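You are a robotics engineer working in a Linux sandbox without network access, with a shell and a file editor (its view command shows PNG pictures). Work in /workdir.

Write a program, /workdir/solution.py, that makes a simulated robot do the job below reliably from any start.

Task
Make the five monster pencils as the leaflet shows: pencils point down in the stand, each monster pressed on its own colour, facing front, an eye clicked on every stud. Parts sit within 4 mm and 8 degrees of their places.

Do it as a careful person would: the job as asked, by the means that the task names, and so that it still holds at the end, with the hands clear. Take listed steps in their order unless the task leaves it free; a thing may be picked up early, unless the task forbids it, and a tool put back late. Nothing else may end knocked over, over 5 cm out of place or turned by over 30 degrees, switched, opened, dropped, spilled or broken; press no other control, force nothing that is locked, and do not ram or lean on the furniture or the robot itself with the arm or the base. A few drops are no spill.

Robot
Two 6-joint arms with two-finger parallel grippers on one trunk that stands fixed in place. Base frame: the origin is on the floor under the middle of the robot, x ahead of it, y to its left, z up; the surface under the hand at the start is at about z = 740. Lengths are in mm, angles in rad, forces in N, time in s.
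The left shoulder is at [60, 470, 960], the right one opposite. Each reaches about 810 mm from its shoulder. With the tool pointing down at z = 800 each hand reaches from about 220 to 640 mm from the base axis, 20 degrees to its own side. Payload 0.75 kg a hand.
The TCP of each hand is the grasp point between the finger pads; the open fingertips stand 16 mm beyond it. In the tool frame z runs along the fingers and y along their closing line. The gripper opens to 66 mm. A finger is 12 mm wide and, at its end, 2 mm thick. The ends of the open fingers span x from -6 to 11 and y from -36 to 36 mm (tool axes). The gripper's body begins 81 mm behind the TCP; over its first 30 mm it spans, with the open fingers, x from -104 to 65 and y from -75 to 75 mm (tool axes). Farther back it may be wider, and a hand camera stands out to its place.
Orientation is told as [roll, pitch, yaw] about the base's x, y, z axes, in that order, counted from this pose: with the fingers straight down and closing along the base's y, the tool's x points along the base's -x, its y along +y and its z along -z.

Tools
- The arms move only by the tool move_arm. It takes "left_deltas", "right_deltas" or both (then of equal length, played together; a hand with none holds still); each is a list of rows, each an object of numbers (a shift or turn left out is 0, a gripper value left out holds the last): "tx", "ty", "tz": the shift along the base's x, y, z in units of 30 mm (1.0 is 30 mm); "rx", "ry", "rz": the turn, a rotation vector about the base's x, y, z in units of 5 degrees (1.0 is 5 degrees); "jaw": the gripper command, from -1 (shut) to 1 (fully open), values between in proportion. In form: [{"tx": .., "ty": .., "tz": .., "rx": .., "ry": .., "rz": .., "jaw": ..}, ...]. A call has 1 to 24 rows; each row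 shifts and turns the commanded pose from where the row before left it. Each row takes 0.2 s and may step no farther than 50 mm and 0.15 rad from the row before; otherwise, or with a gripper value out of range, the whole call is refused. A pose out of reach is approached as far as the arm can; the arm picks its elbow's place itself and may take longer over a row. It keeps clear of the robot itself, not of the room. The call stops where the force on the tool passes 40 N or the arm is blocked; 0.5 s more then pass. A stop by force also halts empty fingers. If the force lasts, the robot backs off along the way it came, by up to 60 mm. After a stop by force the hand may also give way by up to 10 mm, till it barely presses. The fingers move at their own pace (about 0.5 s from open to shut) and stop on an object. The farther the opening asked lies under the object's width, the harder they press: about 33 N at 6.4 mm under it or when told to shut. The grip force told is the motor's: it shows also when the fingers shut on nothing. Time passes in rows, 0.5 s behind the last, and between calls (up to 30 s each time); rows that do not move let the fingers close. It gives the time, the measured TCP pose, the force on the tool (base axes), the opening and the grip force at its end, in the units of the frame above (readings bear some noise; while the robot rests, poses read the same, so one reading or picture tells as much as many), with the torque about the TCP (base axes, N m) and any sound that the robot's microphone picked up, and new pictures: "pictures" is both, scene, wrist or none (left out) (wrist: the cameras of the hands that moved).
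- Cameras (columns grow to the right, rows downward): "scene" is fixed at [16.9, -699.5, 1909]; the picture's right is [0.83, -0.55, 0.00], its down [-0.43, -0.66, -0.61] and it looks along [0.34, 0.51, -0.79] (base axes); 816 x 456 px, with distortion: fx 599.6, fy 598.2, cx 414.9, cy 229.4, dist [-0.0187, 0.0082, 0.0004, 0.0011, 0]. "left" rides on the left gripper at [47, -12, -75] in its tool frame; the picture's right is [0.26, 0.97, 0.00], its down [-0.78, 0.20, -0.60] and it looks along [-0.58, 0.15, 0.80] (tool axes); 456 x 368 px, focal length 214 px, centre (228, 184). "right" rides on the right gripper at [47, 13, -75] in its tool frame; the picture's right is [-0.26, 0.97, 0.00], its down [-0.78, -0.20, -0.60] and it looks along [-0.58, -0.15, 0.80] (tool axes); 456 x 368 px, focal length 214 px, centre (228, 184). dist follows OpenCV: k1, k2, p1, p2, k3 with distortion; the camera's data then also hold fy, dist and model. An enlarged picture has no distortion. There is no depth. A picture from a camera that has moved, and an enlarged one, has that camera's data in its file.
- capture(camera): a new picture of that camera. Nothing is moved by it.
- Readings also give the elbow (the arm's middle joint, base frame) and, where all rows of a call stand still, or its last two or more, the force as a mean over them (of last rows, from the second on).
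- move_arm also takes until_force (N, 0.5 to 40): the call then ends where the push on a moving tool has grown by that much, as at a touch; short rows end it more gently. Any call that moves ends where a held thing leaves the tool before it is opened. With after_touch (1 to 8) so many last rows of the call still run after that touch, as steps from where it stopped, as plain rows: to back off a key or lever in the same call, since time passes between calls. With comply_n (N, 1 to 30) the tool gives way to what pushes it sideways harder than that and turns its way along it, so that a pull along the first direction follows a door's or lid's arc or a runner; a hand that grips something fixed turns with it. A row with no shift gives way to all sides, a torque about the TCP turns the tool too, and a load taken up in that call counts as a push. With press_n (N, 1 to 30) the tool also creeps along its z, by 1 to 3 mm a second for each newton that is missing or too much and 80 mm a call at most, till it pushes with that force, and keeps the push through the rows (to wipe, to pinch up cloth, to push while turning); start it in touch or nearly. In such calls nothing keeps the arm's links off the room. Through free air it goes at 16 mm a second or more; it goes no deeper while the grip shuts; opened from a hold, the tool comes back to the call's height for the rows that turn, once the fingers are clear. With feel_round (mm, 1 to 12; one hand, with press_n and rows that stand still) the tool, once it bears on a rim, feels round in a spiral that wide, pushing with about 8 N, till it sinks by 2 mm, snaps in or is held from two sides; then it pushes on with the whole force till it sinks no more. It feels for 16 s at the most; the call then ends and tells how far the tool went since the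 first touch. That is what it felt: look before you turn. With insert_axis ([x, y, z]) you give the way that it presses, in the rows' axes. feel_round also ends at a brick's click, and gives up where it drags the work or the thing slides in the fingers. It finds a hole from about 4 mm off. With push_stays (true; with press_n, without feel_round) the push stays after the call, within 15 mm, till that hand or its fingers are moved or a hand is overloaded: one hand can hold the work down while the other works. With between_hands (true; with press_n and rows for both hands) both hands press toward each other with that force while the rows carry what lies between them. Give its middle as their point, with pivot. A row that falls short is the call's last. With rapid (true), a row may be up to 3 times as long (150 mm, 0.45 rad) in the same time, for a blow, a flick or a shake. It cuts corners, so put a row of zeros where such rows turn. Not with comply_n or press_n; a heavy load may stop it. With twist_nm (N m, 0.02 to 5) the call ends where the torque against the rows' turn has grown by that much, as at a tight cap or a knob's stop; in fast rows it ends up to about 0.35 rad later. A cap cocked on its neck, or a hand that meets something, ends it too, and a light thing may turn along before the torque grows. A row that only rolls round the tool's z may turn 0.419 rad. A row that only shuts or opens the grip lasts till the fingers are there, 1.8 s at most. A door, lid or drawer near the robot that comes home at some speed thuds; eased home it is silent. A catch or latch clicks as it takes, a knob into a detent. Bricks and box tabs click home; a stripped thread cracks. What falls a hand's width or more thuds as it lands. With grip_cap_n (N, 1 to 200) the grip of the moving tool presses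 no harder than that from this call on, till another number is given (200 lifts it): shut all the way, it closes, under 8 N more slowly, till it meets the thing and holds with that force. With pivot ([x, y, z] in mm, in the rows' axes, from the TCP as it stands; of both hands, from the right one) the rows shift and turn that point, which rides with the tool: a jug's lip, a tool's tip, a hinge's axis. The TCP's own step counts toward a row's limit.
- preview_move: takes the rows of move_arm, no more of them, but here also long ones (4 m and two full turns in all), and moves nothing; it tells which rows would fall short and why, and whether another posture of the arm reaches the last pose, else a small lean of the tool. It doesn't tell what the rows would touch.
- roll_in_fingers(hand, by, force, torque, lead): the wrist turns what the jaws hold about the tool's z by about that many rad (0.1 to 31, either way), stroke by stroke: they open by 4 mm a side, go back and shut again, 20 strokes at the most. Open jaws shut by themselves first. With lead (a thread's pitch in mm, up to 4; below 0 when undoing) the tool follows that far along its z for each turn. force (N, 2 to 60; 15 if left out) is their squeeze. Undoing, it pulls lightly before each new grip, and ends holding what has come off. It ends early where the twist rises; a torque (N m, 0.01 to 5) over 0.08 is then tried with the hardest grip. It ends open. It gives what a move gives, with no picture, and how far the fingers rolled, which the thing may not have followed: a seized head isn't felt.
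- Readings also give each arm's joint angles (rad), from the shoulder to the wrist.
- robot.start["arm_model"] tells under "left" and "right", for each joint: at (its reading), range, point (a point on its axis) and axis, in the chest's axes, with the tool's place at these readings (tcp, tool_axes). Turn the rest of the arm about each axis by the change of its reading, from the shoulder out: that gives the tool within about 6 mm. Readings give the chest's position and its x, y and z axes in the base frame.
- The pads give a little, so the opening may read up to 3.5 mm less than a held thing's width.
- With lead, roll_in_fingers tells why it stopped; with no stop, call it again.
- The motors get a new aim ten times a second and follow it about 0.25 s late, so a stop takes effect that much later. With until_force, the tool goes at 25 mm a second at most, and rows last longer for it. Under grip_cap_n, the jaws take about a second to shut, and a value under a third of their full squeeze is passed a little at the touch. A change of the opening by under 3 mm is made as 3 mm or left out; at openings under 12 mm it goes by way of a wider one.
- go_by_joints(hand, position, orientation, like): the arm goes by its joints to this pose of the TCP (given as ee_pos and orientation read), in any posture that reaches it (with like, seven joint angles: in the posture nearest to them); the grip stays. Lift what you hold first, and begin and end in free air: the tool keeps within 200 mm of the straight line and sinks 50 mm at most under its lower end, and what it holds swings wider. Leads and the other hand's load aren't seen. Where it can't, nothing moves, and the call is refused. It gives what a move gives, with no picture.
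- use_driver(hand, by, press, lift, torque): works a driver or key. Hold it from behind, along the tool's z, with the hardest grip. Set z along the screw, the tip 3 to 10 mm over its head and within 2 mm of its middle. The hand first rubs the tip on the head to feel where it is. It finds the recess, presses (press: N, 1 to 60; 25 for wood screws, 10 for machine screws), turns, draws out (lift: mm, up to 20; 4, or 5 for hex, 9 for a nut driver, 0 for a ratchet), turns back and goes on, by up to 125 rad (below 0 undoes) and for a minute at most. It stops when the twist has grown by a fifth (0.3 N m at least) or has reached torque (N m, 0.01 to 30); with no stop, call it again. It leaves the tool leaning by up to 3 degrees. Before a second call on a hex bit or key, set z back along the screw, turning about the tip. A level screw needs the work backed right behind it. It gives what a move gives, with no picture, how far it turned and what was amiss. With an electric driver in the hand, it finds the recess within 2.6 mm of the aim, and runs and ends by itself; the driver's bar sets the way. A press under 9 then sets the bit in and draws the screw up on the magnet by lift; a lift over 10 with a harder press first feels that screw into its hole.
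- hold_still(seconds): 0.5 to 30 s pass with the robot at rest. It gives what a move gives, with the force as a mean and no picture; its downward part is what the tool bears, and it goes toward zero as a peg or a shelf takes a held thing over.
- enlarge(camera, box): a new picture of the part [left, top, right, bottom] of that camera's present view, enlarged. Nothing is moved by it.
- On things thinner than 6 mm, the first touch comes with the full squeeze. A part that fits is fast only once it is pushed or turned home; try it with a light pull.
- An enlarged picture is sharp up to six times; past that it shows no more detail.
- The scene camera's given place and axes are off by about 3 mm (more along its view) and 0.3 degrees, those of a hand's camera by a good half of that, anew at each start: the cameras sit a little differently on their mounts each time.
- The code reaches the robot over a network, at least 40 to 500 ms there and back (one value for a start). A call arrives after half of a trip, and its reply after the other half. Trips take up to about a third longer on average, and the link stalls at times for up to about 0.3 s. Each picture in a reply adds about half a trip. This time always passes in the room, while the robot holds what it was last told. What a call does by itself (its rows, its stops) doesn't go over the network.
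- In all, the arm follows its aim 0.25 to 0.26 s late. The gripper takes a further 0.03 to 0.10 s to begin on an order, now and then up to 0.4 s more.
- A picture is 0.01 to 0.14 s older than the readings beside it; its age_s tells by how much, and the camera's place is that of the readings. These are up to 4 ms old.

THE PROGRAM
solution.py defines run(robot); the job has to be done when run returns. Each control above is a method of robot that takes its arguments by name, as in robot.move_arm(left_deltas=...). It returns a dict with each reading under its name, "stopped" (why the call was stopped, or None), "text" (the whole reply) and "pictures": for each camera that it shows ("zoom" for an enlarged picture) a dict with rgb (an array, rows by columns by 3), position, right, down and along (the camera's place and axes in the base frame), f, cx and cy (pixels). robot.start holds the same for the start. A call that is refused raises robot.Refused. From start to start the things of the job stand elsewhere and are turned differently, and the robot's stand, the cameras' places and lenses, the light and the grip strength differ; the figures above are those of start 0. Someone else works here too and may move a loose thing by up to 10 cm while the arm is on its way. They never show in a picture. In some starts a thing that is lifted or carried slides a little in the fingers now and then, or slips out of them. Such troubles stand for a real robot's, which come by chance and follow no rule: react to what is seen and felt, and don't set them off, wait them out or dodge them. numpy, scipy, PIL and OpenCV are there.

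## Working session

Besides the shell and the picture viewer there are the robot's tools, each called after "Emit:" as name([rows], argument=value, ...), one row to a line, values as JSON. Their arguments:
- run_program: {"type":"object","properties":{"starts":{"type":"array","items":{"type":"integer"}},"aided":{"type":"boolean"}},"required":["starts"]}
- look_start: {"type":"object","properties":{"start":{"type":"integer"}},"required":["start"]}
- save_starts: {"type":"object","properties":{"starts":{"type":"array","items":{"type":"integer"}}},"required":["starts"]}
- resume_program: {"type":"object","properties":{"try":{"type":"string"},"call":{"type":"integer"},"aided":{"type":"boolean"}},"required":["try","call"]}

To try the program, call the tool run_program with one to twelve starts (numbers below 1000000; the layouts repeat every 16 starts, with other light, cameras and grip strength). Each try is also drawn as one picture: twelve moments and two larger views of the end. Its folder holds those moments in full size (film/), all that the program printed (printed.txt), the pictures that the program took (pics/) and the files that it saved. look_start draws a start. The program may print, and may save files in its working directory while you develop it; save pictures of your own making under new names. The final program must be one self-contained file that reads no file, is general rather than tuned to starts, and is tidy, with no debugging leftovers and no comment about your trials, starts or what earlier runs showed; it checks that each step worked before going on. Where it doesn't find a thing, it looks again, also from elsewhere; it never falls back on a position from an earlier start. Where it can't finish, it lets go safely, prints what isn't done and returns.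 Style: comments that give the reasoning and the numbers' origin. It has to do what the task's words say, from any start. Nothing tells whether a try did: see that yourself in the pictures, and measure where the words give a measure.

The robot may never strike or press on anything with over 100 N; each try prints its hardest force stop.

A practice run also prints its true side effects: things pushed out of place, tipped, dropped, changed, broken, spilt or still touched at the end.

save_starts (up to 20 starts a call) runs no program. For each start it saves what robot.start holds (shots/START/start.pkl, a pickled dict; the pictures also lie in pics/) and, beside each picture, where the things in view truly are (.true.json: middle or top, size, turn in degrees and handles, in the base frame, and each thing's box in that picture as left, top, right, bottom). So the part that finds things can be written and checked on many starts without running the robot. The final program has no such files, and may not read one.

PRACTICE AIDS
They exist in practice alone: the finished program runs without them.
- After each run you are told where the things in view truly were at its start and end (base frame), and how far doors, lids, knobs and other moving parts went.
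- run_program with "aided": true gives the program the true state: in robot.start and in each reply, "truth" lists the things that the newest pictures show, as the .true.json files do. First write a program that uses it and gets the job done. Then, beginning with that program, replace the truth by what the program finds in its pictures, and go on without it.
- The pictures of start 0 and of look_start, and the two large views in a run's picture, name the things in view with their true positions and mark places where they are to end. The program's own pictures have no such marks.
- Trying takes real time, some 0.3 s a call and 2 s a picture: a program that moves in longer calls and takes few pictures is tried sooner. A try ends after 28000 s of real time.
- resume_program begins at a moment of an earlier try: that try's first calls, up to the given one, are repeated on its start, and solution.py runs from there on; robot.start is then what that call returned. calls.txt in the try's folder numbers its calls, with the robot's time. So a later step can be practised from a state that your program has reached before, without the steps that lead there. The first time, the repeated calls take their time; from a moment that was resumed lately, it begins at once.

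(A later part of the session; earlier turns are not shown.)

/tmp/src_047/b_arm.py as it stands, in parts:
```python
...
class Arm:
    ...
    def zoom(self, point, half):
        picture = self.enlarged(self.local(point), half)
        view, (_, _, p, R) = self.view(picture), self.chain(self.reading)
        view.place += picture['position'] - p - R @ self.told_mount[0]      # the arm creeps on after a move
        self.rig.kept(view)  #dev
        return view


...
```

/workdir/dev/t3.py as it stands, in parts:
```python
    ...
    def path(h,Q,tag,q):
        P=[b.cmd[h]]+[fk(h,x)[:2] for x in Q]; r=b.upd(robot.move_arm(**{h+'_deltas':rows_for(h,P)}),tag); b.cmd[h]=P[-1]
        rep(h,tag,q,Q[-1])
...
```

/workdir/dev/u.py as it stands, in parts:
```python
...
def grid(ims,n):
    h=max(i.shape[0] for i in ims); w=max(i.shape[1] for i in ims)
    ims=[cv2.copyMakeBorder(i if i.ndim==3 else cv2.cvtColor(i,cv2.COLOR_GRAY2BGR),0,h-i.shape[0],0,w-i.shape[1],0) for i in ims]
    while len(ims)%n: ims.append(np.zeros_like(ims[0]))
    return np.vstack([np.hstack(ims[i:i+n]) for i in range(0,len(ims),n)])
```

Emit:
run_program(starts=[1110,1131,1151,1161,1181,1194,1203,1224,1246,1260])

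```text
start 1110: the program ran to its end; ended at 5606 s after 2245 calls; force stops 0; side effects: none; picture: runs/047_start1110/film.png
truly, at the start (base frame, mm): class pencil middle [457.0, 447.0, 767.0], turned -90.0 degrees; class pencil middle [457.0, 333.0, 767.0], turned -90.0 degrees; class pencil middle [457.0, 485.0, 767.0], turned -90.0 degrees; class pencil middle [457.0, 409.0, 767.0], turned -90.0 degrees; class pencil middle [457.0, 371.0, 767.0], turned -90.0 degrees; knitted monster middle [480.0, -142.0, 792.0], turned -81.0 degrees; snap-on eye middle [382.0, -20.0, 758.0], turned -65.0 degrees; knitted monster middle [565.0, -105.0, 792.0], turned -90.0 degrees; snap-on eye middle [371.0, -70.0, 758.0], turned 173.0 degrees; snap-on eye middle [382.0, -123.0, 758.0], turned -126.0 degrees; snap-on eye middle [382.0, -176.0, 758.0], turned -97.0 degrees; snap-on eye middle [327.0, -45.0, 758.0], turned -126.0 degrees; knitted monster middle [565.0, -255.0, 792.0], turned -104.0 degrees; snap-on eye middle [327.0, -99.0, 758.0], turned -50.0 degrees; knitted monster middle [565.0, -180.0, 792.0], turned -85.0 degrees; snap-on eye middle [327.0, -150.0, 758.0], turned -111.0 degrees
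truly, at the end (base frame, mm): class pencil middle [478.0, 249.0, 842.0], turned -90.0 degrees; class pencil middle [476.0, 181.0, 842.0], turned -60.0 degrees; class pencil middle [476.0, 115.0, 842.0], turned -120.0 degrees; class pencil middle [478.0, 52.0, 842.0], turned -90.0 degrees; class pencil middle [477.0, -11.0, 842.0], turned -90.0 degrees; knitted monster middle [485.0, 247.0, 929.0], turned -80.0 degrees; snap-on eye middle [478.0, 162.0, 960.0], turned -92.0 degrees; knitted monster middle [479.0, 175.0, 929.0], turned -92.0 degrees; snap-on eye middle [379.0, 83.0, 760.0], turned 137.0 degrees; snap-on eye middle [478.0, 96.0, 960.0], turned -93.0 degrees; knitted monster middle [479.0, 109.0, 929.0], turned -94.0 degrees; snap-on eye middle [479.0, 117.0, 961.0], turned -97.0 degrees; snap-on eye middle [486.0, 245.0, 960.0], turned -79.0 degrees; knitted monster middle [484.0, 49.0, 929.0], turned -92.0 degrees; snap-on eye middle [479.0, 183.0, 961.0], turned -86.0 degrees; knitted monster middle [484.0, -8.0, 929.0], turned -95.0 degrees
Trouble: the eye has slid in the fingers
Trouble: the eye turned as the fingers closed
Trouble: the eye turned as the fingers closed
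Trouble: the eye is not where it was
Trouble: the eye is not where it was
Trouble: the eye is not where it was
Trouble: the eye is not where it was
Trouble: the eye is not where it was
Trouble: the eye is not where it was
Trouble: the eye is not where it was
Trouble: the eye is not where it was
Trouble: the eye is not where it was
Trouble: the eye is not where it was
Not done: the red monster lacks an eye.
Not done: the green monster may lean.
Not done: the purple monster may lean.
Not done: the orange monster may lean.
Not done: the blue monster may lean.
Not done: the red monster may lean.
Not done: the purple monster may not face front.
Not done: the blue monster may not face front.
Not done: the green monster may not face front.
Not done: the orange monster may not face front.
Not done: the red monster may not face front.

start 1131: the program ran to its end; ended at 5926 s after 2503 calls; force stops 0; side effects: none; picture: runs/047_start1131/film.png
truly, at the start (base frame, mm): class pencil middle [507.0, 447.0, 767.0], turned -90.0 degrees; class pencil middle [507.0, 333.0, 767.0], turned -90.0 degrees; class pencil middle [507.0, 485.0, 767.0], turned -90.0 degrees; class pencil middle [507.0, 409.0, 767.0], turned -90.0 degrees; class pencil middle [507.0, 371.0, 767.0], turned -90.0 degrees; knitted monster middle [530.0, -142.0, 792.0], turned -81.0 degrees; snap-on eye middle [432.0, -20.0, 758.0], turned -65.0 degrees; knitted monster middle [615.0, -105.0, 792.0], turned -90.0 degrees; snap-on eye middle [432.0, -72.0, 758.0], turned -107.0 degrees; snap-on eye middle [432.0, -123.0, 758.0], turned -126.0 degrees; knitted monster middle [530.0, -217.0, 792.0], turned -93.0 degrees; snap-on eye middle [422.0, -188.0, 758.0], turned 51.0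 degrees; snap-on eye middle [377.0, -45.0, 758.0], turned -126.0 degrees; knitted monster middle [615.0, -255.0, 792.0], turned -104.0 degrees; snap-on eye middle [361.0, -98.0, 758.0], turned 159.0 degrees; knitted monster middle [615.0, -180.0, 792.0], turned -85.0 degrees
truly, at the end (base frame, mm): class pencil middle [518.0, 252.0, 842.0], turned -87.0 degrees; class pencil middle [520.0, 188.0, 842.0], turned -95.0 degrees; class pencil middle [524.0, 121.0, 842.0], turned -88.0 degrees; class pencil middle [525.0, 55.0, 842.0], turned -91.0 degrees; class pencil middle [528.0, -14.0, 842.0], turned -115.0 degrees; knitted monster middle [525.0, 253.0, 929.0], turned -88.0 degrees; snap-on eye middle [531.0, -28.0, 961.0], turned -87.0 degrees; knitted monster middle [523.0, 191.0, 929.0], turned -95.0 degrees; snap-on eye middle [522.0, 182.0, 961.0], turned -96.0 degrees; snap-on eye middle [526.0, 56.0, 961.0], turned -93.0 degrees; knitted monster middle [530.0, 122.0, 929.0], turned -92.0 degrees; snap-on eye middle [532.0, 134.0, 960.0], turned -96.0 degrees; snap-on eye middle [526.0, 253.0, 961.0], turned -88.0 degrees; knitted monster middle [527.0, 55.0, 929.0], turned -91.0 degrees; snap-on eye middle [531.0, 112.0, 961.0], turned -101.0 degrees; knitted monster middle [531.0, -17.0, 929.0], turned -91.0 degrees
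Trouble: the green monster does not click onto its pencil
Trouble: the thing at [365.  39. 799.] is not as expected
Trouble: the orange monster is not where it was
The five monster pencils are made.

start 1151: the program ran to its end; ended at 5318 s after 2133 calls; force stops 0; side effects: none; picture: runs/047_start1151/film.png
truly, at the start (base frame, mm): class pencil middle [407.0, 447.0, 767.0], turned -90.0 degrees; class pencil middle [407.0, 333.0, 767.0], turned -90.0 degrees; class pencil middle [407.0, 485.0, 767.0], turned -90.0 degrees; class pencil middle [407.0, 409.0, 767.0], turned -90.0 degrees; class pencil middle [407.0, 371.0, 767.0], turned -90.0 degrees; knitted monster middle [430.0, -142.0, 792.0], turned -81.0 degrees; snap-on eye middle [332.0, -20.0, 758.0], turned -65.0 degrees; knitted monster middle [515.0, -105.0, 792.0], turned -90.0 degrees; snap-on eye middle [332.0, -72.0, 758.0], turned -107.0 degrees; snap-on eye middle [332.0, -123.0, 758.0], turned -126.0 degrees; knitted monster middle [430.0, -217.0, 792.0], turned -93.0 degrees; snap-on eye middle [332.0, -176.0, 758.0], turned -97.0 degrees; snap-on eye middle [277.0, -45.0, 758.0], turned -126.0 degrees; knitted monster middle [515.0, -255.0, 792.0], turned -104.0 degrees; snap-on eye middle [287.0, -96.0, 758.0], turned 123.0 degrees; knitted monster middle [515.0, -180.0, 792.0], turned -85.0 degrees
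truly, at the end (base frame, mm): class pencil middle [425.0, 255.0, 842.0], turned -63.0 degrees; class pencil middle [422.0, 188.0, 842.0], turned -91.0 degrees; class pencil middle [421.0, 122.0, 842.0], turned -87.0 degrees; class pencil middle [422.0, 55.0, 842.0], turned -87.0 degrees; class pencil middle [418.0, -14.0, 842.0], turned -92.0 degrees; knitted monster middle [425.0, 259.0, 929.0], turned -90.0 degrees; knitted monster middle [421.0, 191.0, 929.0], turned -92.0 degrees; snap-on eye middle [420.0, 113.0, 961.0], turned -86.0 degrees; knitted monster middle [421.0, 123.0, 929.0], turned -88.0 degrees; snap-on eye middle [426.0, 57.0, 961.0], turned -90.0 degrees; knitted monster middle [426.0, 56.0, 929.0], turned -90.0 degrees; snap-on eye middle [419.0, 135.0, 961.0], turned -85.0 degrees; knitted monster middle [419.0, -17.0, 929.0], turned -91.0 degrees; snap-on eye middle [418.0, -7.0, 961.0], turned -93.0 degrees; snap-on eye middle [418.0, -28.0, 961.0], turned -87.0 degrees; red jumper middle [433.0, -549.0, 767.0], its own corners (two of the hem, then the upper outer ends) [[442.0, -456.0, 745.0], [485.0, -661.0, 742.0], [422.0, -570.0, 741.0], [410.0, -557.0, 741.0]], the middle of its top edge [505.0, -574.0, 742.0], 15% lying open
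The five monster pencils are made.

start 1161: the program ran to its end; ended at 7646 s after 3169 calls; force stops 0; side effects: none; picture: runs/047_start1161/film.png
truly, at the start (base frame, mm): class pencil middle [407.0, 347.0, 767.0], turned -90.0 degrees; class pencil middle [407.0, 233.0, 767.0], turned -90.0 degrees; class pencil middle [407.0, 385.0, 767.0], turned -90.0 degrees; class pencil middle [407.0, 309.0, 767.0], turned -90.0 degrees; class pencil middle [407.0, 271.0, 767.0], turned -90.0 degrees; knitted monster middle [430.0, -242.0, 792.0], turned -81.0 degrees; snap-on eye middle [332.0, -120.0, 758.0], turned -65.0 degrees; knitted monster middle [515.0, -205.0, 792.0], turned -90.0 degrees; snap-on eye middle [332.0, -172.0, 758.0], turned -107.0 degrees; snap-on eye middle [332.0, -223.0, 758.0], turned -126.0 degrees; knitted monster middle [430.0, -317.0, 792.0], turned -93.0 degrees; snap-on eye middle [322.0, -292.0, 758.0], turned 113.0 degrees; snap-on eye middle [277.0, -145.0, 758.0], turned -126.0 degrees; knitted monster middle [515.0, -355.0, 792.0], turned -104.0 degrees; snap-on eye middle [277.0, -199.0, 758.0], turned -50.0 degrees; knitted monster middle [515.0, -280.0, 792.0], turned -85.0 degrees
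truly, at the end (base frame, mm): class pencil middle [424.0, 154.0, 842.0], turned -62.0 degrees; class pencil middle [423.0, 84.0, 842.0], turned -83.0 degrees; class pencil middle [423.0, 21.0, 842.0], turned -89.0 degrees; class pencil middle [423.0, -48.0, 842.0], turned -87.0 degrees; class pencil middle [424.0, -110.0, 842.0], turned -141.0 degrees; knitted monster middle [425.0, 158.0, 929.0], turned -87.0 degrees; snap-on eye middle [424.0, 159.0, 961.0], turned -84.0 degrees; knitted monster middle [424.0, 83.0, 929.0], turned -90.0 degrees; snap-on eye middle [423.0, 71.0, 961.0], turned -93.0 degrees; snap-on eye middle [422.0, 12.0, 961.0], turned -85.0 degrees; knitted monster middle [423.0, 23.0, 929.0], turned -89.0 degrees; snap-on eye middle [421.0, 34.0, 961.0], turned -85.0 degrees; snap-on eye middle [422.0, -117.0, 961.0], turned -91.0 degrees; knitted monster middle [423.0, -50.0, 929.0], turned -89.0 degrees; snap-on eye middle [423.0, 93.0, 961.0], turned -99.0 degrees; knitted monster middle [424.0, -107.0, 929.0], turned -91.0 degrees
Trouble: the green monster does not click onto its pencil
Trouble: no clear way for the right arm
Trouble: the green monster does not click onto its pencil
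Trouble: the green monster does not click onto its pencil
The five monster pencils are made.

start 1181: the program ran to its end; ended at 4659 s after 2119 calls; force stops 0; side effects: none; picture: runs/047_start1181/film.png
truly, at the start (base frame, mm): class pencil middle [507.0, 447.0, 767.0], turned -90.0 degrees; class pencil middle [507.0, 333.0, 767.0], turned -90.0 degrees; class pencil middle [507.0, 485.0, 767.0], turned -90.0 degrees; class pencil middle [507.0, 409.0, 767.0], turned -90.0 degrees; class pencil middle [507.0, 371.0, 767.0], turned -90.0 degrees; knitted monster middle [530.0, -142.0, 792.0], turned -81.0 degrees; snap-on eye middle [432.0, -20.0, 758.0], turned -65.0 degrees; knitted monster middle [615.0, -105.0, 792.0], turned -90.0 degrees; snap-on eye middle [432.0, -71.0, 758.0], turned -107.0 degrees; snap-on eye middle [432.0, -123.0, 758.0], turned -126.0 degrees; knitted monster middle [530.0, -217.0, 792.0], turned -93.0 degrees; snap-on eye middle [432.0, -176.0, 758.0], turned -97.0 degrees; snap-on eye middle [377.0, -45.0, 758.0], turned -126.0 degrees; knitted monster middle [615.0, -255.0, 792.0], turned -104.0 degrees; snap-on eye middle [385.0, -85.0, 758.0], turned 86.0 degrees; knitted monster middle [615.0, -180.0, 792.0], turned -85.0 degrees
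truly, at the end (base frame, mm): class pencil middle [525.0, 252.0, 842.0], turned -61.0 degrees; class pencil middle [523.0, 187.0, 842.0], turned -94.0 degrees; class pencil middle [522.0, 121.0, 842.0], turned -95.0 degrees; class pencil middle [521.0, 55.0, 842.0], turned -91.0 degrees; class pencil middle [523.0, -10.0, 842.0], turned -121.0 degrees; knitted monster middle [523.0, 251.0, 929.0], turned -88.0 degrees; snap-on eye middle [520.0, 181.0, 961.0], turned -89.0 degrees; knitted monster middle [522.0, 191.0, 929.0], turned -90.0 degrees; snap-on eye middle [521.0, 202.0, 961.0], turned -92.0 degrees; snap-on eye middle [518.0, 114.0, 961.0], turned -104.0 degrees; knitted monster middle [520.0, 124.0, 929.0], turned -92.0 degrees; snap-on eye middle [518.0, 136.0, 961.0], turned -92.0 degrees; snap-on eye middle [521.0, 251.0, 961.0], turned -90.0 degrees; knitted monster middle [521.0, 58.0, 929.0], turned -90.0 degrees; snap-on eye middle [526.0, -17.0, 961.0], turned -89.0 degrees; knitted monster middle [526.0, -7.0, 929.0], turned -92.0 degrees
Trouble: the orange monster has slid in the fingers
The five monster pencils are made.

start 1194: the program ran to its end; ended at 5571 s after 2365 calls; force stops 0; side effects: none; picture: runs/047_start1194/film.png
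truly, at the start (base frame, mm): class pencil middle [507.0, 347.0, 767.0], turned -90.0 degrees; class pencil middle [507.0, 233.0, 767.0], turned -90.0 degrees; class pencil middle [507.0, 385.0, 767.0], turned -90.0 degrees; class pencil middle [507.0, 309.0, 767.0], turned -90.0 degrees; class pencil middle [507.0, 271.0, 767.0], turned -90.0 degrees; knitted monster middle [530.0, -242.0, 792.0], turned -81.0 degrees; snap-on eye middle [451.0, -118.0, 758.0], turned -44.0 degrees; knitted monster middle [615.0, -205.0, 792.0], turned -90.0 degrees; snap-on eye middle [432.0, -172.0, 758.0], turned -107.0 degrees; snap-on eye middle [432.0, -223.0, 758.0], turned -126.0 degrees; knitted monster middle [530.0, -317.0, 792.0], turned -93.0 degrees; snap-on eye middle [432.0, -276.0, 758.0], turned -97.0 degrees; snap-on eye middle [377.0, -145.0, 758.0], turned -126.0 degrees; knitted monster middle [615.0, -355.0, 792.0], turned -104.0 degrees; snap-on eye middle [377.0, -199.0, 758.0], turned -50.0 degrees; knitted monster middle [615.0, -280.0, 792.0], turned -85.0 degrees
truly, at the end (base frame, mm): class pencil middle [527.0, 150.0, 842.0], turned -122.0 degrees; class pencil middle [521.0, 84.0, 842.0], turned -133.0 degrees; class pencil middle [524.0, 20.0, 842.0], turned -91.0 degrees; class pencil middle [518.0, -44.0, 842.0], turned 148.0 degrees; class pencil middle [515.0, -110.0, 842.0], turned -151.0 degrees; knitted monster middle [529.0, 148.0, 929.0], turned -90.0 degrees; snap-on eye middle [529.0, 31.0, 961.0], turned -90.0 degrees; knitted monster middle [517.0, 80.0, 929.0], turned -95.0 degrees; snap-on eye middle [515.0, 89.0, 961.0], turned -91.0 degrees; snap-on eye middle [514.0, 68.0, 960.0], turned -95.0 degrees; knitted monster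 middle [529.0, 20.0, 929.0], turned -90.0 degrees; snap-on eye middle [515.0, -43.0, 961.0], turned -86.0 degrees; snap-on eye middle [529.0, 147.0, 961.0], turned -87.0 degrees; knitted monster middle [516.0, -44.0, 929.0], turned -89.0 degrees; snap-on eye middle [509.0, -119.0, 961.0], turned -88.0 degrees; knitted monster middle [512.0, -108.0, 929.0], turned -90.0 degrees
Trouble: the red monster has slid in the fingers
Trouble: the eye has slid in the fingers
Trouble: the eye has slid in the fingers
Trouble: the eye has slid in the fingers
The five monster pencils are made.

start 1203: the program ran to its end; ended at 2339 s after 816 calls; force stops 0; side effects: none; picture: runs/047_start1203/film.png
truly, at the start (base frame, mm): class pencil middle [457.0, 347.0, 767.0], turned -90.0 degrees; class pencil middle [457.0, 233.0, 767.0], turned -90.0 degrees; class pencil middle [457.0, 385.0, 767.0], turned -90.0 degrees; class pencil middle [457.0, 309.0, 767.0], turned -90.0 degrees; class pencil middle [457.0, 271.0, 767.0], turned -90.0 degrees; knitted monster middle [480.0, -242.0, 792.0], turned -81.0 degrees; snap-on eye middle [394.0, -118.0, 758.0], turned -151.0 degrees; knitted monster middle [565.0, -205.0, 792.0], turned -90.0 degrees; snap-on eye middle [382.0, -172.0, 758.0], turned -107.0 degrees; snap-on eye middle [382.0, -223.0, 758.0], turned -126.0 degrees; knitted monster middle [480.0, -317.0, 792.0], turned -93.0 degrees; snap-on eye middle [382.0, -276.0, 758.0], turned -97.0 degrees; snap-on eye middle [327.0, -145.0, 758.0], turned -126.0 degrees; knitted monster middle [565.0, -355.0, 792.0], turned -104.0 degrees; snap-on eye middle [327.0, -199.0, 758.0], turned -50.0 degrees; knitted monster middle [565.0, -280.0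, 792.0], turned -85.0 degrees
truly, at the end (base frame, mm): class pencil middle [474.0, 154.0, 842.0], turned -60.0 degrees; class pencil middle [474.0, -44.0, 842.0], turned -122.0 degrees; class pencil middle [473.0, -110.0, 842.0], turned -92.0 degrees; knitted monster middle [329.0, 15.0, 776.0], turned 105.0 degrees; snap-on eye middle [394.0, -118.0, 758.0], turned -151.0 degrees; knitted monster middle [565.0, -205.0, 792.0], turned -90.0 degrees; snap-on eye middle [382.0, -172.0, 758.0], turned -107.0 degrees; snap-on eye middle [382.0, -223.0, 758.0], turned -126.0 degrees; knitted monster middle [480.0, -317.0, 792.0], turned -93.0 degrees; snap-on eye middle [382.0, -276.0, 758.0], turned -97.0 degrees; snap-on eye middle [327.0, -145.0, 758.0], turned -126.0 degrees; knitted monster middle [565.0, -355.0, 792.0], turned -104.0 degrees; snap-on eye middle [327.0, -199.0, 758.0], turned -50.0 degrees; knitted monster middle [565.0, -280.0, 792.0], turned -85.0 degrees; snap-on eye middle [327.0, -249.0, 758.0], turned -111.0 degrees; snap-on eye middle [327.0, -302.0, 758.0], turned -95.0 degrees
Trouble: the green monster is not where it was
Trouble: the green monster is not as it should be
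Trouble: the green monster is not as it should be
Trouble: the green monster is not as it should be
Trouble: the green monster is not as it should be
Trouble: the green monster is not as it should be
Trouble: the green monster is not as it should be
Trouble: the green monster is not as it should be
Trouble: the green monster is not as it should be
Trouble: the green monster is not as it should be
Trouble: the green monster is not as it should be
Trouble: the green monster is not as it should be
Not done: the green monster is not on its pencil.
Not done: the purple monster is not on its pencil.
Not done: the orange monster is not on its pencil.
Not done: the blue monster is not on its pencil.
Not done: the red monster is not on its pencil.
Not done: the green monster lacks an eye.
Not done: the purple monster lacks an eye.
Not done: the purple monster lacks an eye.
Not done: the orange monster lacks an eye.
Not done: the orange monster lacks an eye.
Not done: the blue monster lacks an eye.
Not done: the red monster lacks an eye.
Not done: the red monster lacks an eye.
Not done: the green monster may lean.
Not done: the purple monster may lean.
Not done: the orange monster may lean.
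Not done: the blue monster may lean.
Not done: the red monster may lean.
Not done: the purple monster may not face front.
Not done: the orange monster may not face front.
Not done: the blue monster may not face front.
Not done: the red monster may not face front.
Not done: the green monster may not face front.

start 1224: the program ran to its end; ended at 2896 s after 1213 calls; force stops 0; side effects: none; picture: runs/047_start1224/film.png
truly, at the start (base frame, mm): class pencil middle [507.0, 347.0, 767.0], turned -90.0 degrees; class pencil middle [507.0, 233.0, 767.0], turned -90.0 degrees; class pencil middle [507.0, 385.0, 767.0], turned -90.0 degrees; class pencil middle [507.0, 309.0, 767.0], turned -90.0 degrees; class pencil middle [507.0, 271.0, 767.0], turned -90.0 degrees; knitted monster middle [530.0, -242.0, 792.0], turned -81.0 degrees; snap-on eye middle [443.0, -112.0, 758.0], turned -16.0 degrees; knitted monster middle [615.0, -205.0, 792.0], turned -90.0 degrees; snap-on eye middle [432.0, -171.0, 758.0], turned -107.0 degrees; snap-on eye middle [445.0, -237.0, 758.0], turned -149.0 degrees; knitted monster middle [530.0, -317.0, 792.0], turned -93.0 degrees; snap-on eye middle [432.0, -276.0, 758.0], turned -97.0 degrees; snap-on eye middle [377.0, -145.0, 758.0], turned -126.0 degrees; knitted monster middle [615.0, -355.0, 792.0], turned -104.0 degrees; snap-on eye middle [377.0, -199.0, 758.0], turned -50.0 degrees; knitted monster middle [615.0, -280.0, 792.0], turned -85.0 degrees
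truly, at the end (base frame, mm): class pencil middle [529.0, 153.0, 842.0], turned -90.0 degrees; class pencil middle [523.0, 84.0, 842.0], turned -91.0 degrees; class pencil middle [528.0, 20.0, 842.0], turned -90.0 degrees; class pencil middle [525.0, -49.0, 842.0], turned -121.0 degrees; class pencil middle [528.0, -111.0, 842.0], turned -90.0 degrees; knitted monster middle [535.0, 154.0, 929.0], turned -86.0 degrees; snap-on eye middle [442.0, -112.0, 758.0], turned -16.0 degrees; knitted monster middle [520.0, 81.0, 929.0], turned -89.0 degrees; snap-on eye middle [432.0, -172.0, 758.0], turned -107.0 degrees; snap-on eye middle [445.0, -237.0, 758.0], turned -149.0 degrees; knitted monster middle [531.0, 20.0, 929.0], turned -89.0 degrees; snap-on eye middle [431.0, -276.0, 758.0], turned -97.0 degrees; snap-on eye middle [377.0, -146.0, 758.0], turned -126.0 degrees; knitted monster middle [525.0, -53.0, 929.0], turned -91.0 degrees; snap-on eye middle [377.0, -199.0, 758.0], turned -50.0 degrees; knitted monster middle [452.0, -63.0, 765.0], turned -168.0 degrees
Trouble: the orange monster has slid in the fingers
Trouble: the red monster has slid in the fingers
Trouble: the red monster is not where it was
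Trouble: no hand can bring the red monster to its place
Trouble: no hand can bring the red monster to its place
Trouble: no hand can bring the red monster to its place
Trouble: no hand can bring the red monster to its place
Trouble: no hand can bring the red monster to its place
Trouble: no hand can bring the red monster to its place
Trouble: no hand can bring the red monster to its place
Trouble: no hand can bring the red monster to its place
Trouble: no hand can bring the red monster to its place
Trouble: no hand can bring the red monster to its place
Not done: the red monster is not on its pencil.
Not done: the green monster lacks an eye.
Not done: the purple monster lacks an eye.
Not done: the purple monster lacks an eye.
Not done: the orange monster lacks an eye.
Not done: the orange monster lacks an eye.
Not done: the blue monster lacks an eye.
Not done: the red monster lacks an eye.
Not done: the red monster lacks an eye.
Not done: the green monster may lean.
Not done: the purple monster may lean.
Not done: the orange monster may lean.
Not done: the blue monster may lean.
Not done: the red monster may lean.
Not done: the orange monster may not face front.
Not done: the green monster may not face front.
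Not done: the purple monster may not face front.
Not done: the blue monster may not face front.
Not done: the red monster may not face front.

start 1246: the program ran to its end; ended at 5689 s after 2357 calls; force stops 0; side effects: none; picture: runs/047_start1246/film.png
truly, at the start (base frame, mm): class pencil middle [457.0, 447.0, 767.0], turned -90.0 degrees; class pencil middle [457.0, 333.0, 767.0], turned -90.0 degrees; class pencil middle [457.0, 485.0, 767.0], turned -90.0 degrees; class pencil middle [457.0, 409.0, 767.0], turned -90.0 degrees; class pencil middle [457.0, 371.0, 767.0], turned -90.0 degrees; knitted monster middle [480.0, -142.0, 792.0], turned -81.0 degrees; snap-on eye middle [367.0, -5.0, 758.0], turned 114.0 degrees; knitted monster middle [565.0, -105.0, 792.0], turned -90.0 degrees; snap-on eye middle [382.0, -72.0, 758.0], turned -107.0 degrees; snap-on eye middle [382.0, -123.0, 758.0], turned -126.0 degrees; knitted monster middle [480.0, -217.0, 792.0], turned -93.0 degrees; snap-on eye middle [382.0, -176.0, 758.0], turned -97.0 degrees; snap-on eye middle [327.0, -45.0, 758.0], turned -126.0 degrees; knitted monster middle [565.0, -255.0, 792.0], turned -104.0 degrees; snap-on eye middle [327.0, -99.0, 758.0], turned -50.0 degrees; knitted monster middle [565.0, -180.0, 792.0], turned -85.0 degrees
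truly, at the end (base frame, mm): class pencil middle [472.0, 252.0, 842.0], turned -90.0 degrees; class pencil middle [474.0, 187.0, 842.0], turned -85.0 degrees; class pencil middle [474.0, 121.0, 842.0], turned -90.0 degrees; class pencil middle [476.0, 56.0, 842.0], turned -118.0 degrees; class pencil middle [480.0, -14.0, 842.0], turned -85.0 degrees; knitted monster middle [476.0, 252.0, 929.0], turned -87.0 degrees; snap-on eye middle [480.0, 202.0, 960.0], turned -86.0 degrees; knitted monster middle [480.0, 191.0, 929.0], turned -87.0 degrees; snap-on eye middle [482.0, 181.0, 961.0], turned -86.0 degrees; snap-on eye middle [475.0, 111.0, 961.0], turned -88.0 degrees; knitted monster middle [476.0, 122.0, 929.0], turned -88.0 degrees; snap-on eye middle [485.0, -6.0, 961.0], turned -86.0 degrees; snap-on eye middle [477.0, 251.0, 961.0], turned -86.0 degrees; knitted monster middle [479.0, 59.0, 929.0], turned -88.0 degrees; snap-on eye middle [475.0, 133.0, 961.0], turned -90.0 degrees; knitted monster middle [484.0, -16.0, 929.0], turned -91.0 degrees
The five monster pencils are made.

start 1260: the program ran to its end; ended at 6202 s after 2745 calls; force stops 0; side effects: none; picture: runs/047_start1260/film.png
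truly, at the start (base frame, mm): class pencil middle [507.0, 347.0, 767.0], turned -90.0 degrees; class pencil middle [507.0, 233.0, 767.0], turned -90.0 degrees; class pencil middle [507.0, 385.0, 767.0], turned -90.0 degrees; class pencil middle [507.0, 309.0, 767.0], turned -90.0 degrees; class pencil middle [507.0, 271.0, 767.0], turned -90.0 degrees; knitted monster middle [530.0, -242.0, 792.0], turned -81.0 degrees; snap-on eye middle [422.0, -125.0, 758.0], turned -6.0 degrees; knitted monster middle [615.0, -205.0, 792.0], turned -90.0 degrees; snap-on eye middle [432.0, -172.0, 758.0], turned -107.0 degrees; snap-on eye middle [432.0, -223.0, 758.0], turned -126.0 degrees; knitted monster middle [530.0, -317.0, 792.0], turned -93.0 degrees; snap-on eye middle [417.0, -285.0, 758.0], turned -90.0 degrees; snap-on eye middle [377.0, -145.0, 758.0], turned -126.0 degrees; knitted monster middle [615.0, -355.0, 792.0], turned -104.0 degrees; snap-on eye middle [377.0, -199.0, 758.0], turned -50.0 degrees; knitted monster middle [615.0, -280.0, 792.0], turned -85.0 degrees
truly, at the end (base frame, mm): class pencil middle [525.0, 152.0, 842.0], turned -103.0 degrees; class pencil middle [526.0, 86.0, 842.0], turned -104.0 degrees; class pencil middle [528.0, 19.0, 842.0], turned -90.0 degrees; class pencil middle [524.0, -47.0, 842.0], turned -120.0 degrees; class pencil middle [525.0, -113.0, 842.0], turned -120.0 degrees; knitted monster middle [528.0, 150.0, 929.0], turned -90.0 degrees; snap-on eye middle [524.0, -104.0, 961.0], turned -92.0 degrees; knitted monster middle [528.0, 86.0, 929.0], turned -93.0 degrees; snap-on eye middle [537.0, 26.0, 961.0], turned -93.0 degrees; snap-on eye middle [527.0, 75.0, 961.0], turned -92.0 degrees; knitted monster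 middle [535.0, 16.0, 929.0], turned -95.0 degrees; snap-on eye middle [528.0, 96.0, 961.0], turned -92.0 degrees; snap-on eye middle [528.0, 149.0, 961.0], turned -89.0 degrees; knitted monster middle [524.0, -50.0, 929.0], turned -91.0 degrees; snap-on eye middle [524.0, -126.0, 961.0], turned -89.0 degrees; knitted monster middle [525.0, -115.0, 929.0], turned -92.0 degrees
Trouble: the green pencil is not where it was
Trouble: the green monster does not click onto its pencil
Trouble: the purple monster has slid in the fingers
Trouble: the purple monster is not where it was
The five monster pencils are made.
```

```bash
cd /workdir && cat > /tmp/sheet.py <<'EOF'
import sys,glob,os,cv2,numpy as np
sys.path.insert(0,'/workdir/dev'); from u import grid
run,out,n=sys.argv[1],sys.argv[2],int(sys.argv[3]); lo=int(sys.argv[4]) if len(sys.argv)>4 else 0
F=sorted(glob.glob(f'/workdir/runs/{run}/pics/*zoom.png'),key=lambda f:int(os.path.basename(f).split('_')[0]))
F=[f for f in F if int(os.path.basename(f).split('_')[0])>=lo][:n] if lo else F[-n:]
ims=[]
for f in F:
    im=cv2.resize(cv2.imread(f)[::-1,::-1].copy(),(250,202),interpolation=cv2.INTER_AREA); cv2.putText(im,os.path.basename(f)[:-9],(3,14),0,.5,(0,255,255),1); ims.append(im)
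cv2.imwrite(out,grid(ims,8))
EOF
python3 /tmp/sheet.py 047_start1203 /tmp/s1.png 48; python3 /tmp/sheet.py 047_start1224 /tmp/s2.png 32; python3 /tmp/sheet.py 047_start1110 /tmp/s3.png 48; f=$(ls runs/047_start1203/pics/*zoom.json | tail -1); cat $f; tail -3 runs/047_start1203/calls.txt; sed -n 1,108p src/f_close.py; sed -n 132,178p src/f_close.py
```

```text
{"position": [355.2, 156.2, 879.6], "right": [0.9901, 0.083, -0.1135], "down": [0.1395, -0.4798, 0.8662], "along": [0.0175, -0.8734, -0.4866], "f": 509.4, "cx": 299.2, "cy": 268.3, "age_s": 0.046}814 2329.4 s enlarge
815 2335.2 s move_arm
816 2338.6 s move_arm
# ---------------------------------------------------------------- finding things in close-ups

# A monster's own axes: x from its face to its back, z up, the origin 27 over its socket's mouth.
# An eye's are alike, with the origin in the middle of the ball.
SOCKET, FLANGE, STUD_APART = -27., 22., 11.5
EYE_RADIUS = 9.5
TWO_EYED = 'purple', 'orange', 'red'
DARK_MOUTHED = 'green', 'orange'


def studs_of(colour):
    """Middles of the flanges' tops, in the monster's axes."""
    return np.array([[0, y, FLANGE] for y in ((STUD_APART, -STUD_APART) if colour in TWO_EYED else (0,))])


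def pale(patch):
    """White plastic or yarn: hardly coloured, and not much darker than the brightest round it."""
    bright = np.percentile(patch.grey, 97)
    return ramp(patch.blur(patch.saturation, 0.2), 0.42, 0.22) * ramp(patch.grey, 0.2 * bright, 0.4 * bright)


def grooves(patch):
    """The shade without an eye's fine grooves, how deep those are, and how free of dye each point is."""
    shade = np.log(patch.grey + 20)
    filled = cv2.morphologyEx(shade, cv2.MORPH_CLOSE, np.ones((5, 5)))
    return filled, patch.blur(filled - patch.blur(shade, 0.1), 0.3), ramp(patch.blur(patch.saturation, 0.3), 0.4, 0.2)


def ball_score(patch):
    """An eye's ball: white, ribbed where the mat is smooth, and with a round edge."""
    filled, ribs, undyed = grooves(patch)
    ribs = ribs * undyed
    ribs = np.clip(ribs / (np.percentile(ribs, 100 - 8 * min(1, 2000 / patch.step ** 2 / ribs.size)) + 1e-3), 0, 1)
    white, disc = ramp(filled - np.percentile(filled, 97), -0.7, -0.2) * undyed, patch.disc(EYE_RADIUS + 0.3)
    ribbed = patch.contrast(ribs, disc, 2.2) + patch.mean(ribs, disc) - patch.ring(ribs, 11, 14)
    return (patch.rim(filled, patch.disc(EYE_RADIUS), 0.3, 0.03) + ribbed / 2) * patch.mean(white, disc) ** 2


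def pupil_score(patch):
    """A pupil: a black bead, 6 across, with no black round it."""
    bright = np.percentile(patch.grey, 90)
    return patch.contrast(ramp(patch.grey, 0.42 * bright, 0.25 * bright) * patch.open, patch.disc(3), 1.5)


def seated_score(patch, monster):
    """An eye on its stud. It may be in the hand's shade or before the white leaflet, so its pupil counts too."""
    filled, ribs, undyed = grooves(patch)
    white = undyed * ramp(filled - np.log(np.percentile(patch.grey, 90) + 20), -1.2, -0.8)
    ribs, disc = ramp(ribs, 0.01, 0.06) * white, patch.disc(EYE_RADIUS + 0.3)
    with_collar = disc | patch.outline(13, cylinder(6, -EYE_HEIGHT - 2.3, 0))
    ball = patch.contrast(white, with_collar, 2) + patch.contrast(ribs, disc, 2.2) + patch.mean(ribs, disc)
    pupil = patch.blur(cv2.dilate(np.maximum(pupil_score(patch), 0), np.ones((13, 13))), 1)       # it may look a little aside
    return np.maximum(ball, 0) * patch.mean(white, disc) ** 2 * (0.3 + patch.seen_from(pupil, monster.axes @ PUPIL))


def stud_score(patch, colour):
    """The middle of a stud's flange, 12 across under a pin 5 high, by its white against the yarn."""
    yarn, stud = patch.tint(colour), patch.outline(11, cylinder(6, -2.3, 0), cylinder(2.2, 0, 5))
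    return patch.contrast(pale(patch) * (1 - yarn) - yarn, stud, 2) / 2


def sight_ball(view, guess, reach):
    patch = Patch(view, guess, reach + 14)
    return patch.peak(ball_score(patch), reach)


def sight_stud(view, colour, guess, reach):
    patch = Patch(view, guess, reach + 14)
    return patch.peak(stud_score(patch, colour), reach)


def sight_crown(view, monster, guess, reach, turns=np.radians(np.arange(-12, 13, 4))):
    """The middle between a monster's studs, by these or by the eyes on them; and which turn fits."""
    patch, studs = Patch(view, guess, reach + 30), studs_of(monster.colour) * [1, 1, 0]
    scores = [seated_score(patch, monster) if k in monster.eyes else stud_score(patch, monster.colour)
              for k in range(len(studs))]
    roots = np.sqrt(np.maximum(scores, 0))      # so that two faint studs count more than one plain one
    studs[list(monster.eyes), 2] = EYE_HEIGHT
    # The guess may be 8 too near or too far, which is 6 per cent of the distance.
    found = [(patch.peak(np.mean([patch.seen_from(root, turn(2, angle) @ monster.axes @ stud * scale)
                                  for root, stud in zip(roots, studs)], 0) ** 2, reach), angle)
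             for angle, scale in (itertools.product(turns, (0.94, 1, 1.06)) if len(studs) > 1 else [(0., 1)])]
    return max(found, key=lambda f: f[0].score)


def sight_pupil(view, guess, reach):
    patch = Patch(view, guess, reach + 6)
    return patch.peak(pupil_score(patch), reach)


def sight_seated(view, monster, stud, reach):
    patch = Patch(view, monster.eyes[stud].place, reach + 18)
    return patch.peak(seated_score(patch, monster), reach)


def sight_top(view, colour, guess, reach):
    """A standing pencil's blunt end: the lead, 2 across, in even, bare wood, with the painted shaft under it."""
    patch = Patch(view, guess, reach + 12)
    patch.grey = patch.rgb[..., 0] - 0.4 * np.minimum(patch.rgb[..., 2], patch.rgb[..., 0])     # a glinting lead is dark in this
    squash = abs(patch.sight[2])
    end, paint = patch.outline(12, cylinder(3.8, 0, 0)), patch.hued(colour) * ramp(patch.saturation, 0.1, 0.3)
    shaft = patch.mean(paint, patch.outline(12, cylinder(2.8, -14, 0)) > end)       # sunlight may bleach it
    mean, square, saturation = (patch.ring(image, 1.6, 3, squash) for image in (patch.grey, patch.grey ** 2, patch.saturation))
    wood = np.interp(saturation, [0.04, 0.12, 0.55, 0.68], [0, 1, 1, 0])
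    even = ramp(np.sqrt(np.abs(square - mean ** 2)) / (mean + 3), 0.25, 0.08)
    return patch.peak(patch.dark_spot(1, 2.2, squash) * wood * even * (0.9 + 0.6 * shaft), reach)


    nearer = (190 if monster.colour in TWO_EYED else 70) * (wide @ patch.sight) * (wide @ patch.directions[0])
    across = np.median(right - left) / 2 + nearer / norm(patch.centre - view.place)
    log('   foot', under, across, np.std(right - left) / 2, np.median(right + left))  #dev
    whole = (right + left > 22) & (right + left < 50) & (np.abs(right - left - 2 * across) < 3.5)
    return Sighting(view.place, patch.centre + np.array([across, -under]) @ patch.directions, whole.mean() * (3 < under < 21))


def sight_body(view, colour, guess):
    """A monster's middle by its outline, however it lies; the patch, and in it the plastic within that outline."""
    patch = Patch(view, guess, 64, 0.5)
    tint = patch.tint(colour)
    rough = patch.peak(patch.ring(tint, 0, 22) - patch.ring(tint, 34, 46), 36)
    yarn = (patch.blur(tint, 1) > 0.6) & (norm(patch.grid - rough.point, axis=2) < 35)
    outline = np.zeros(yarn.shape, np.uint8)
    if yarn.any():
        cv2.fillConvexPoly(outline, cv2.convexHull(cv2.findNonZero(yarn.astype(np.uint8))), 1)
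        rough = rough._replace(point=patch.grid[outline > 0].mean(0))
    plastic = cv2.morphologyEx(pale(patch) * (1 - tint) * outline, cv2.MORPH_OPEN, np.ones((6, 6)))     # without the mouth
    return rough, patch, plastic


def face_turn(view, colour, place, axes):
    """The turn about its own z that puts a monster's mouth where it shows, and the mouth's plainness."""
    patch = Patch(view, place, 34)
    depth, bulge = (15.7, 0.004) if colour in TWO_EYED else (20.2, 0.02)      # of the face, before the middle
    y, z = np.meshgrid(np.arange(-13.5, 14, 0.5), np.arange(-6.5, 7, 0.5))
    if colour in DARK_MOUTHED:      # a smile of black thread, 15 wide, with less colour than the yarn round it
        chroma = patch.value * patch.saturation
        thread = ramp(patch.blur(chroma, 0.3) / (patch.blur(chroma, 2.5) + 3), 0.85, 0.35)
        mouth, rest = (np.abs(y) < 7.5) & (np.abs(z + 2 - 0.075 * y * y) < 0.7), 1
    else:                           # a white zigzag
        yarn = np.median(patch.value[(patch.tint(colour) > 0.5) | (norm(patch.at, axis=2) < 3)])
        thread = patch.blur(ramp(patch.saturation, 0.42, 0.22) * ramp(patch.value, 0.6 * yarn, 0.9 * yarn), 0.5)
        mouth, rest = (np.abs(y) < 8.5) & (np.abs(z) < 3), 2
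    body, found = patch.blur(patch.hued(colour), 1), [(0., 0.)]
    for angle, height in itertools.product(np.radians(np.arange(-180, 180, 2)), np.arange(-15, -5, 0.5)):
        turned = axes @ turn(2, angle)
        if turned[:, 0] @ patch.sight > 0.55:
            skin = place + np.stack([bulge * y * y - depth, y, z + height], -1) @ turned.T
            seen, around = (patch.shown_at(image, skin) for image in (thread, body))
            found.append(((seen[mouth].mean() - rest * seen[~mouth].mean()) * around[~mouth].mean(), angle))
    scores, angles = np.array(found).T
    off = wrap(angles - angles[scores.argmax()])
    weight = np.maximum(scores - 0.8 * scores.max(), 0) * (np.abs(off) < 0.3) + 1e-12
    return angles[scores.argmax()] + weight @ off / weight.sum(), scores.max()
```

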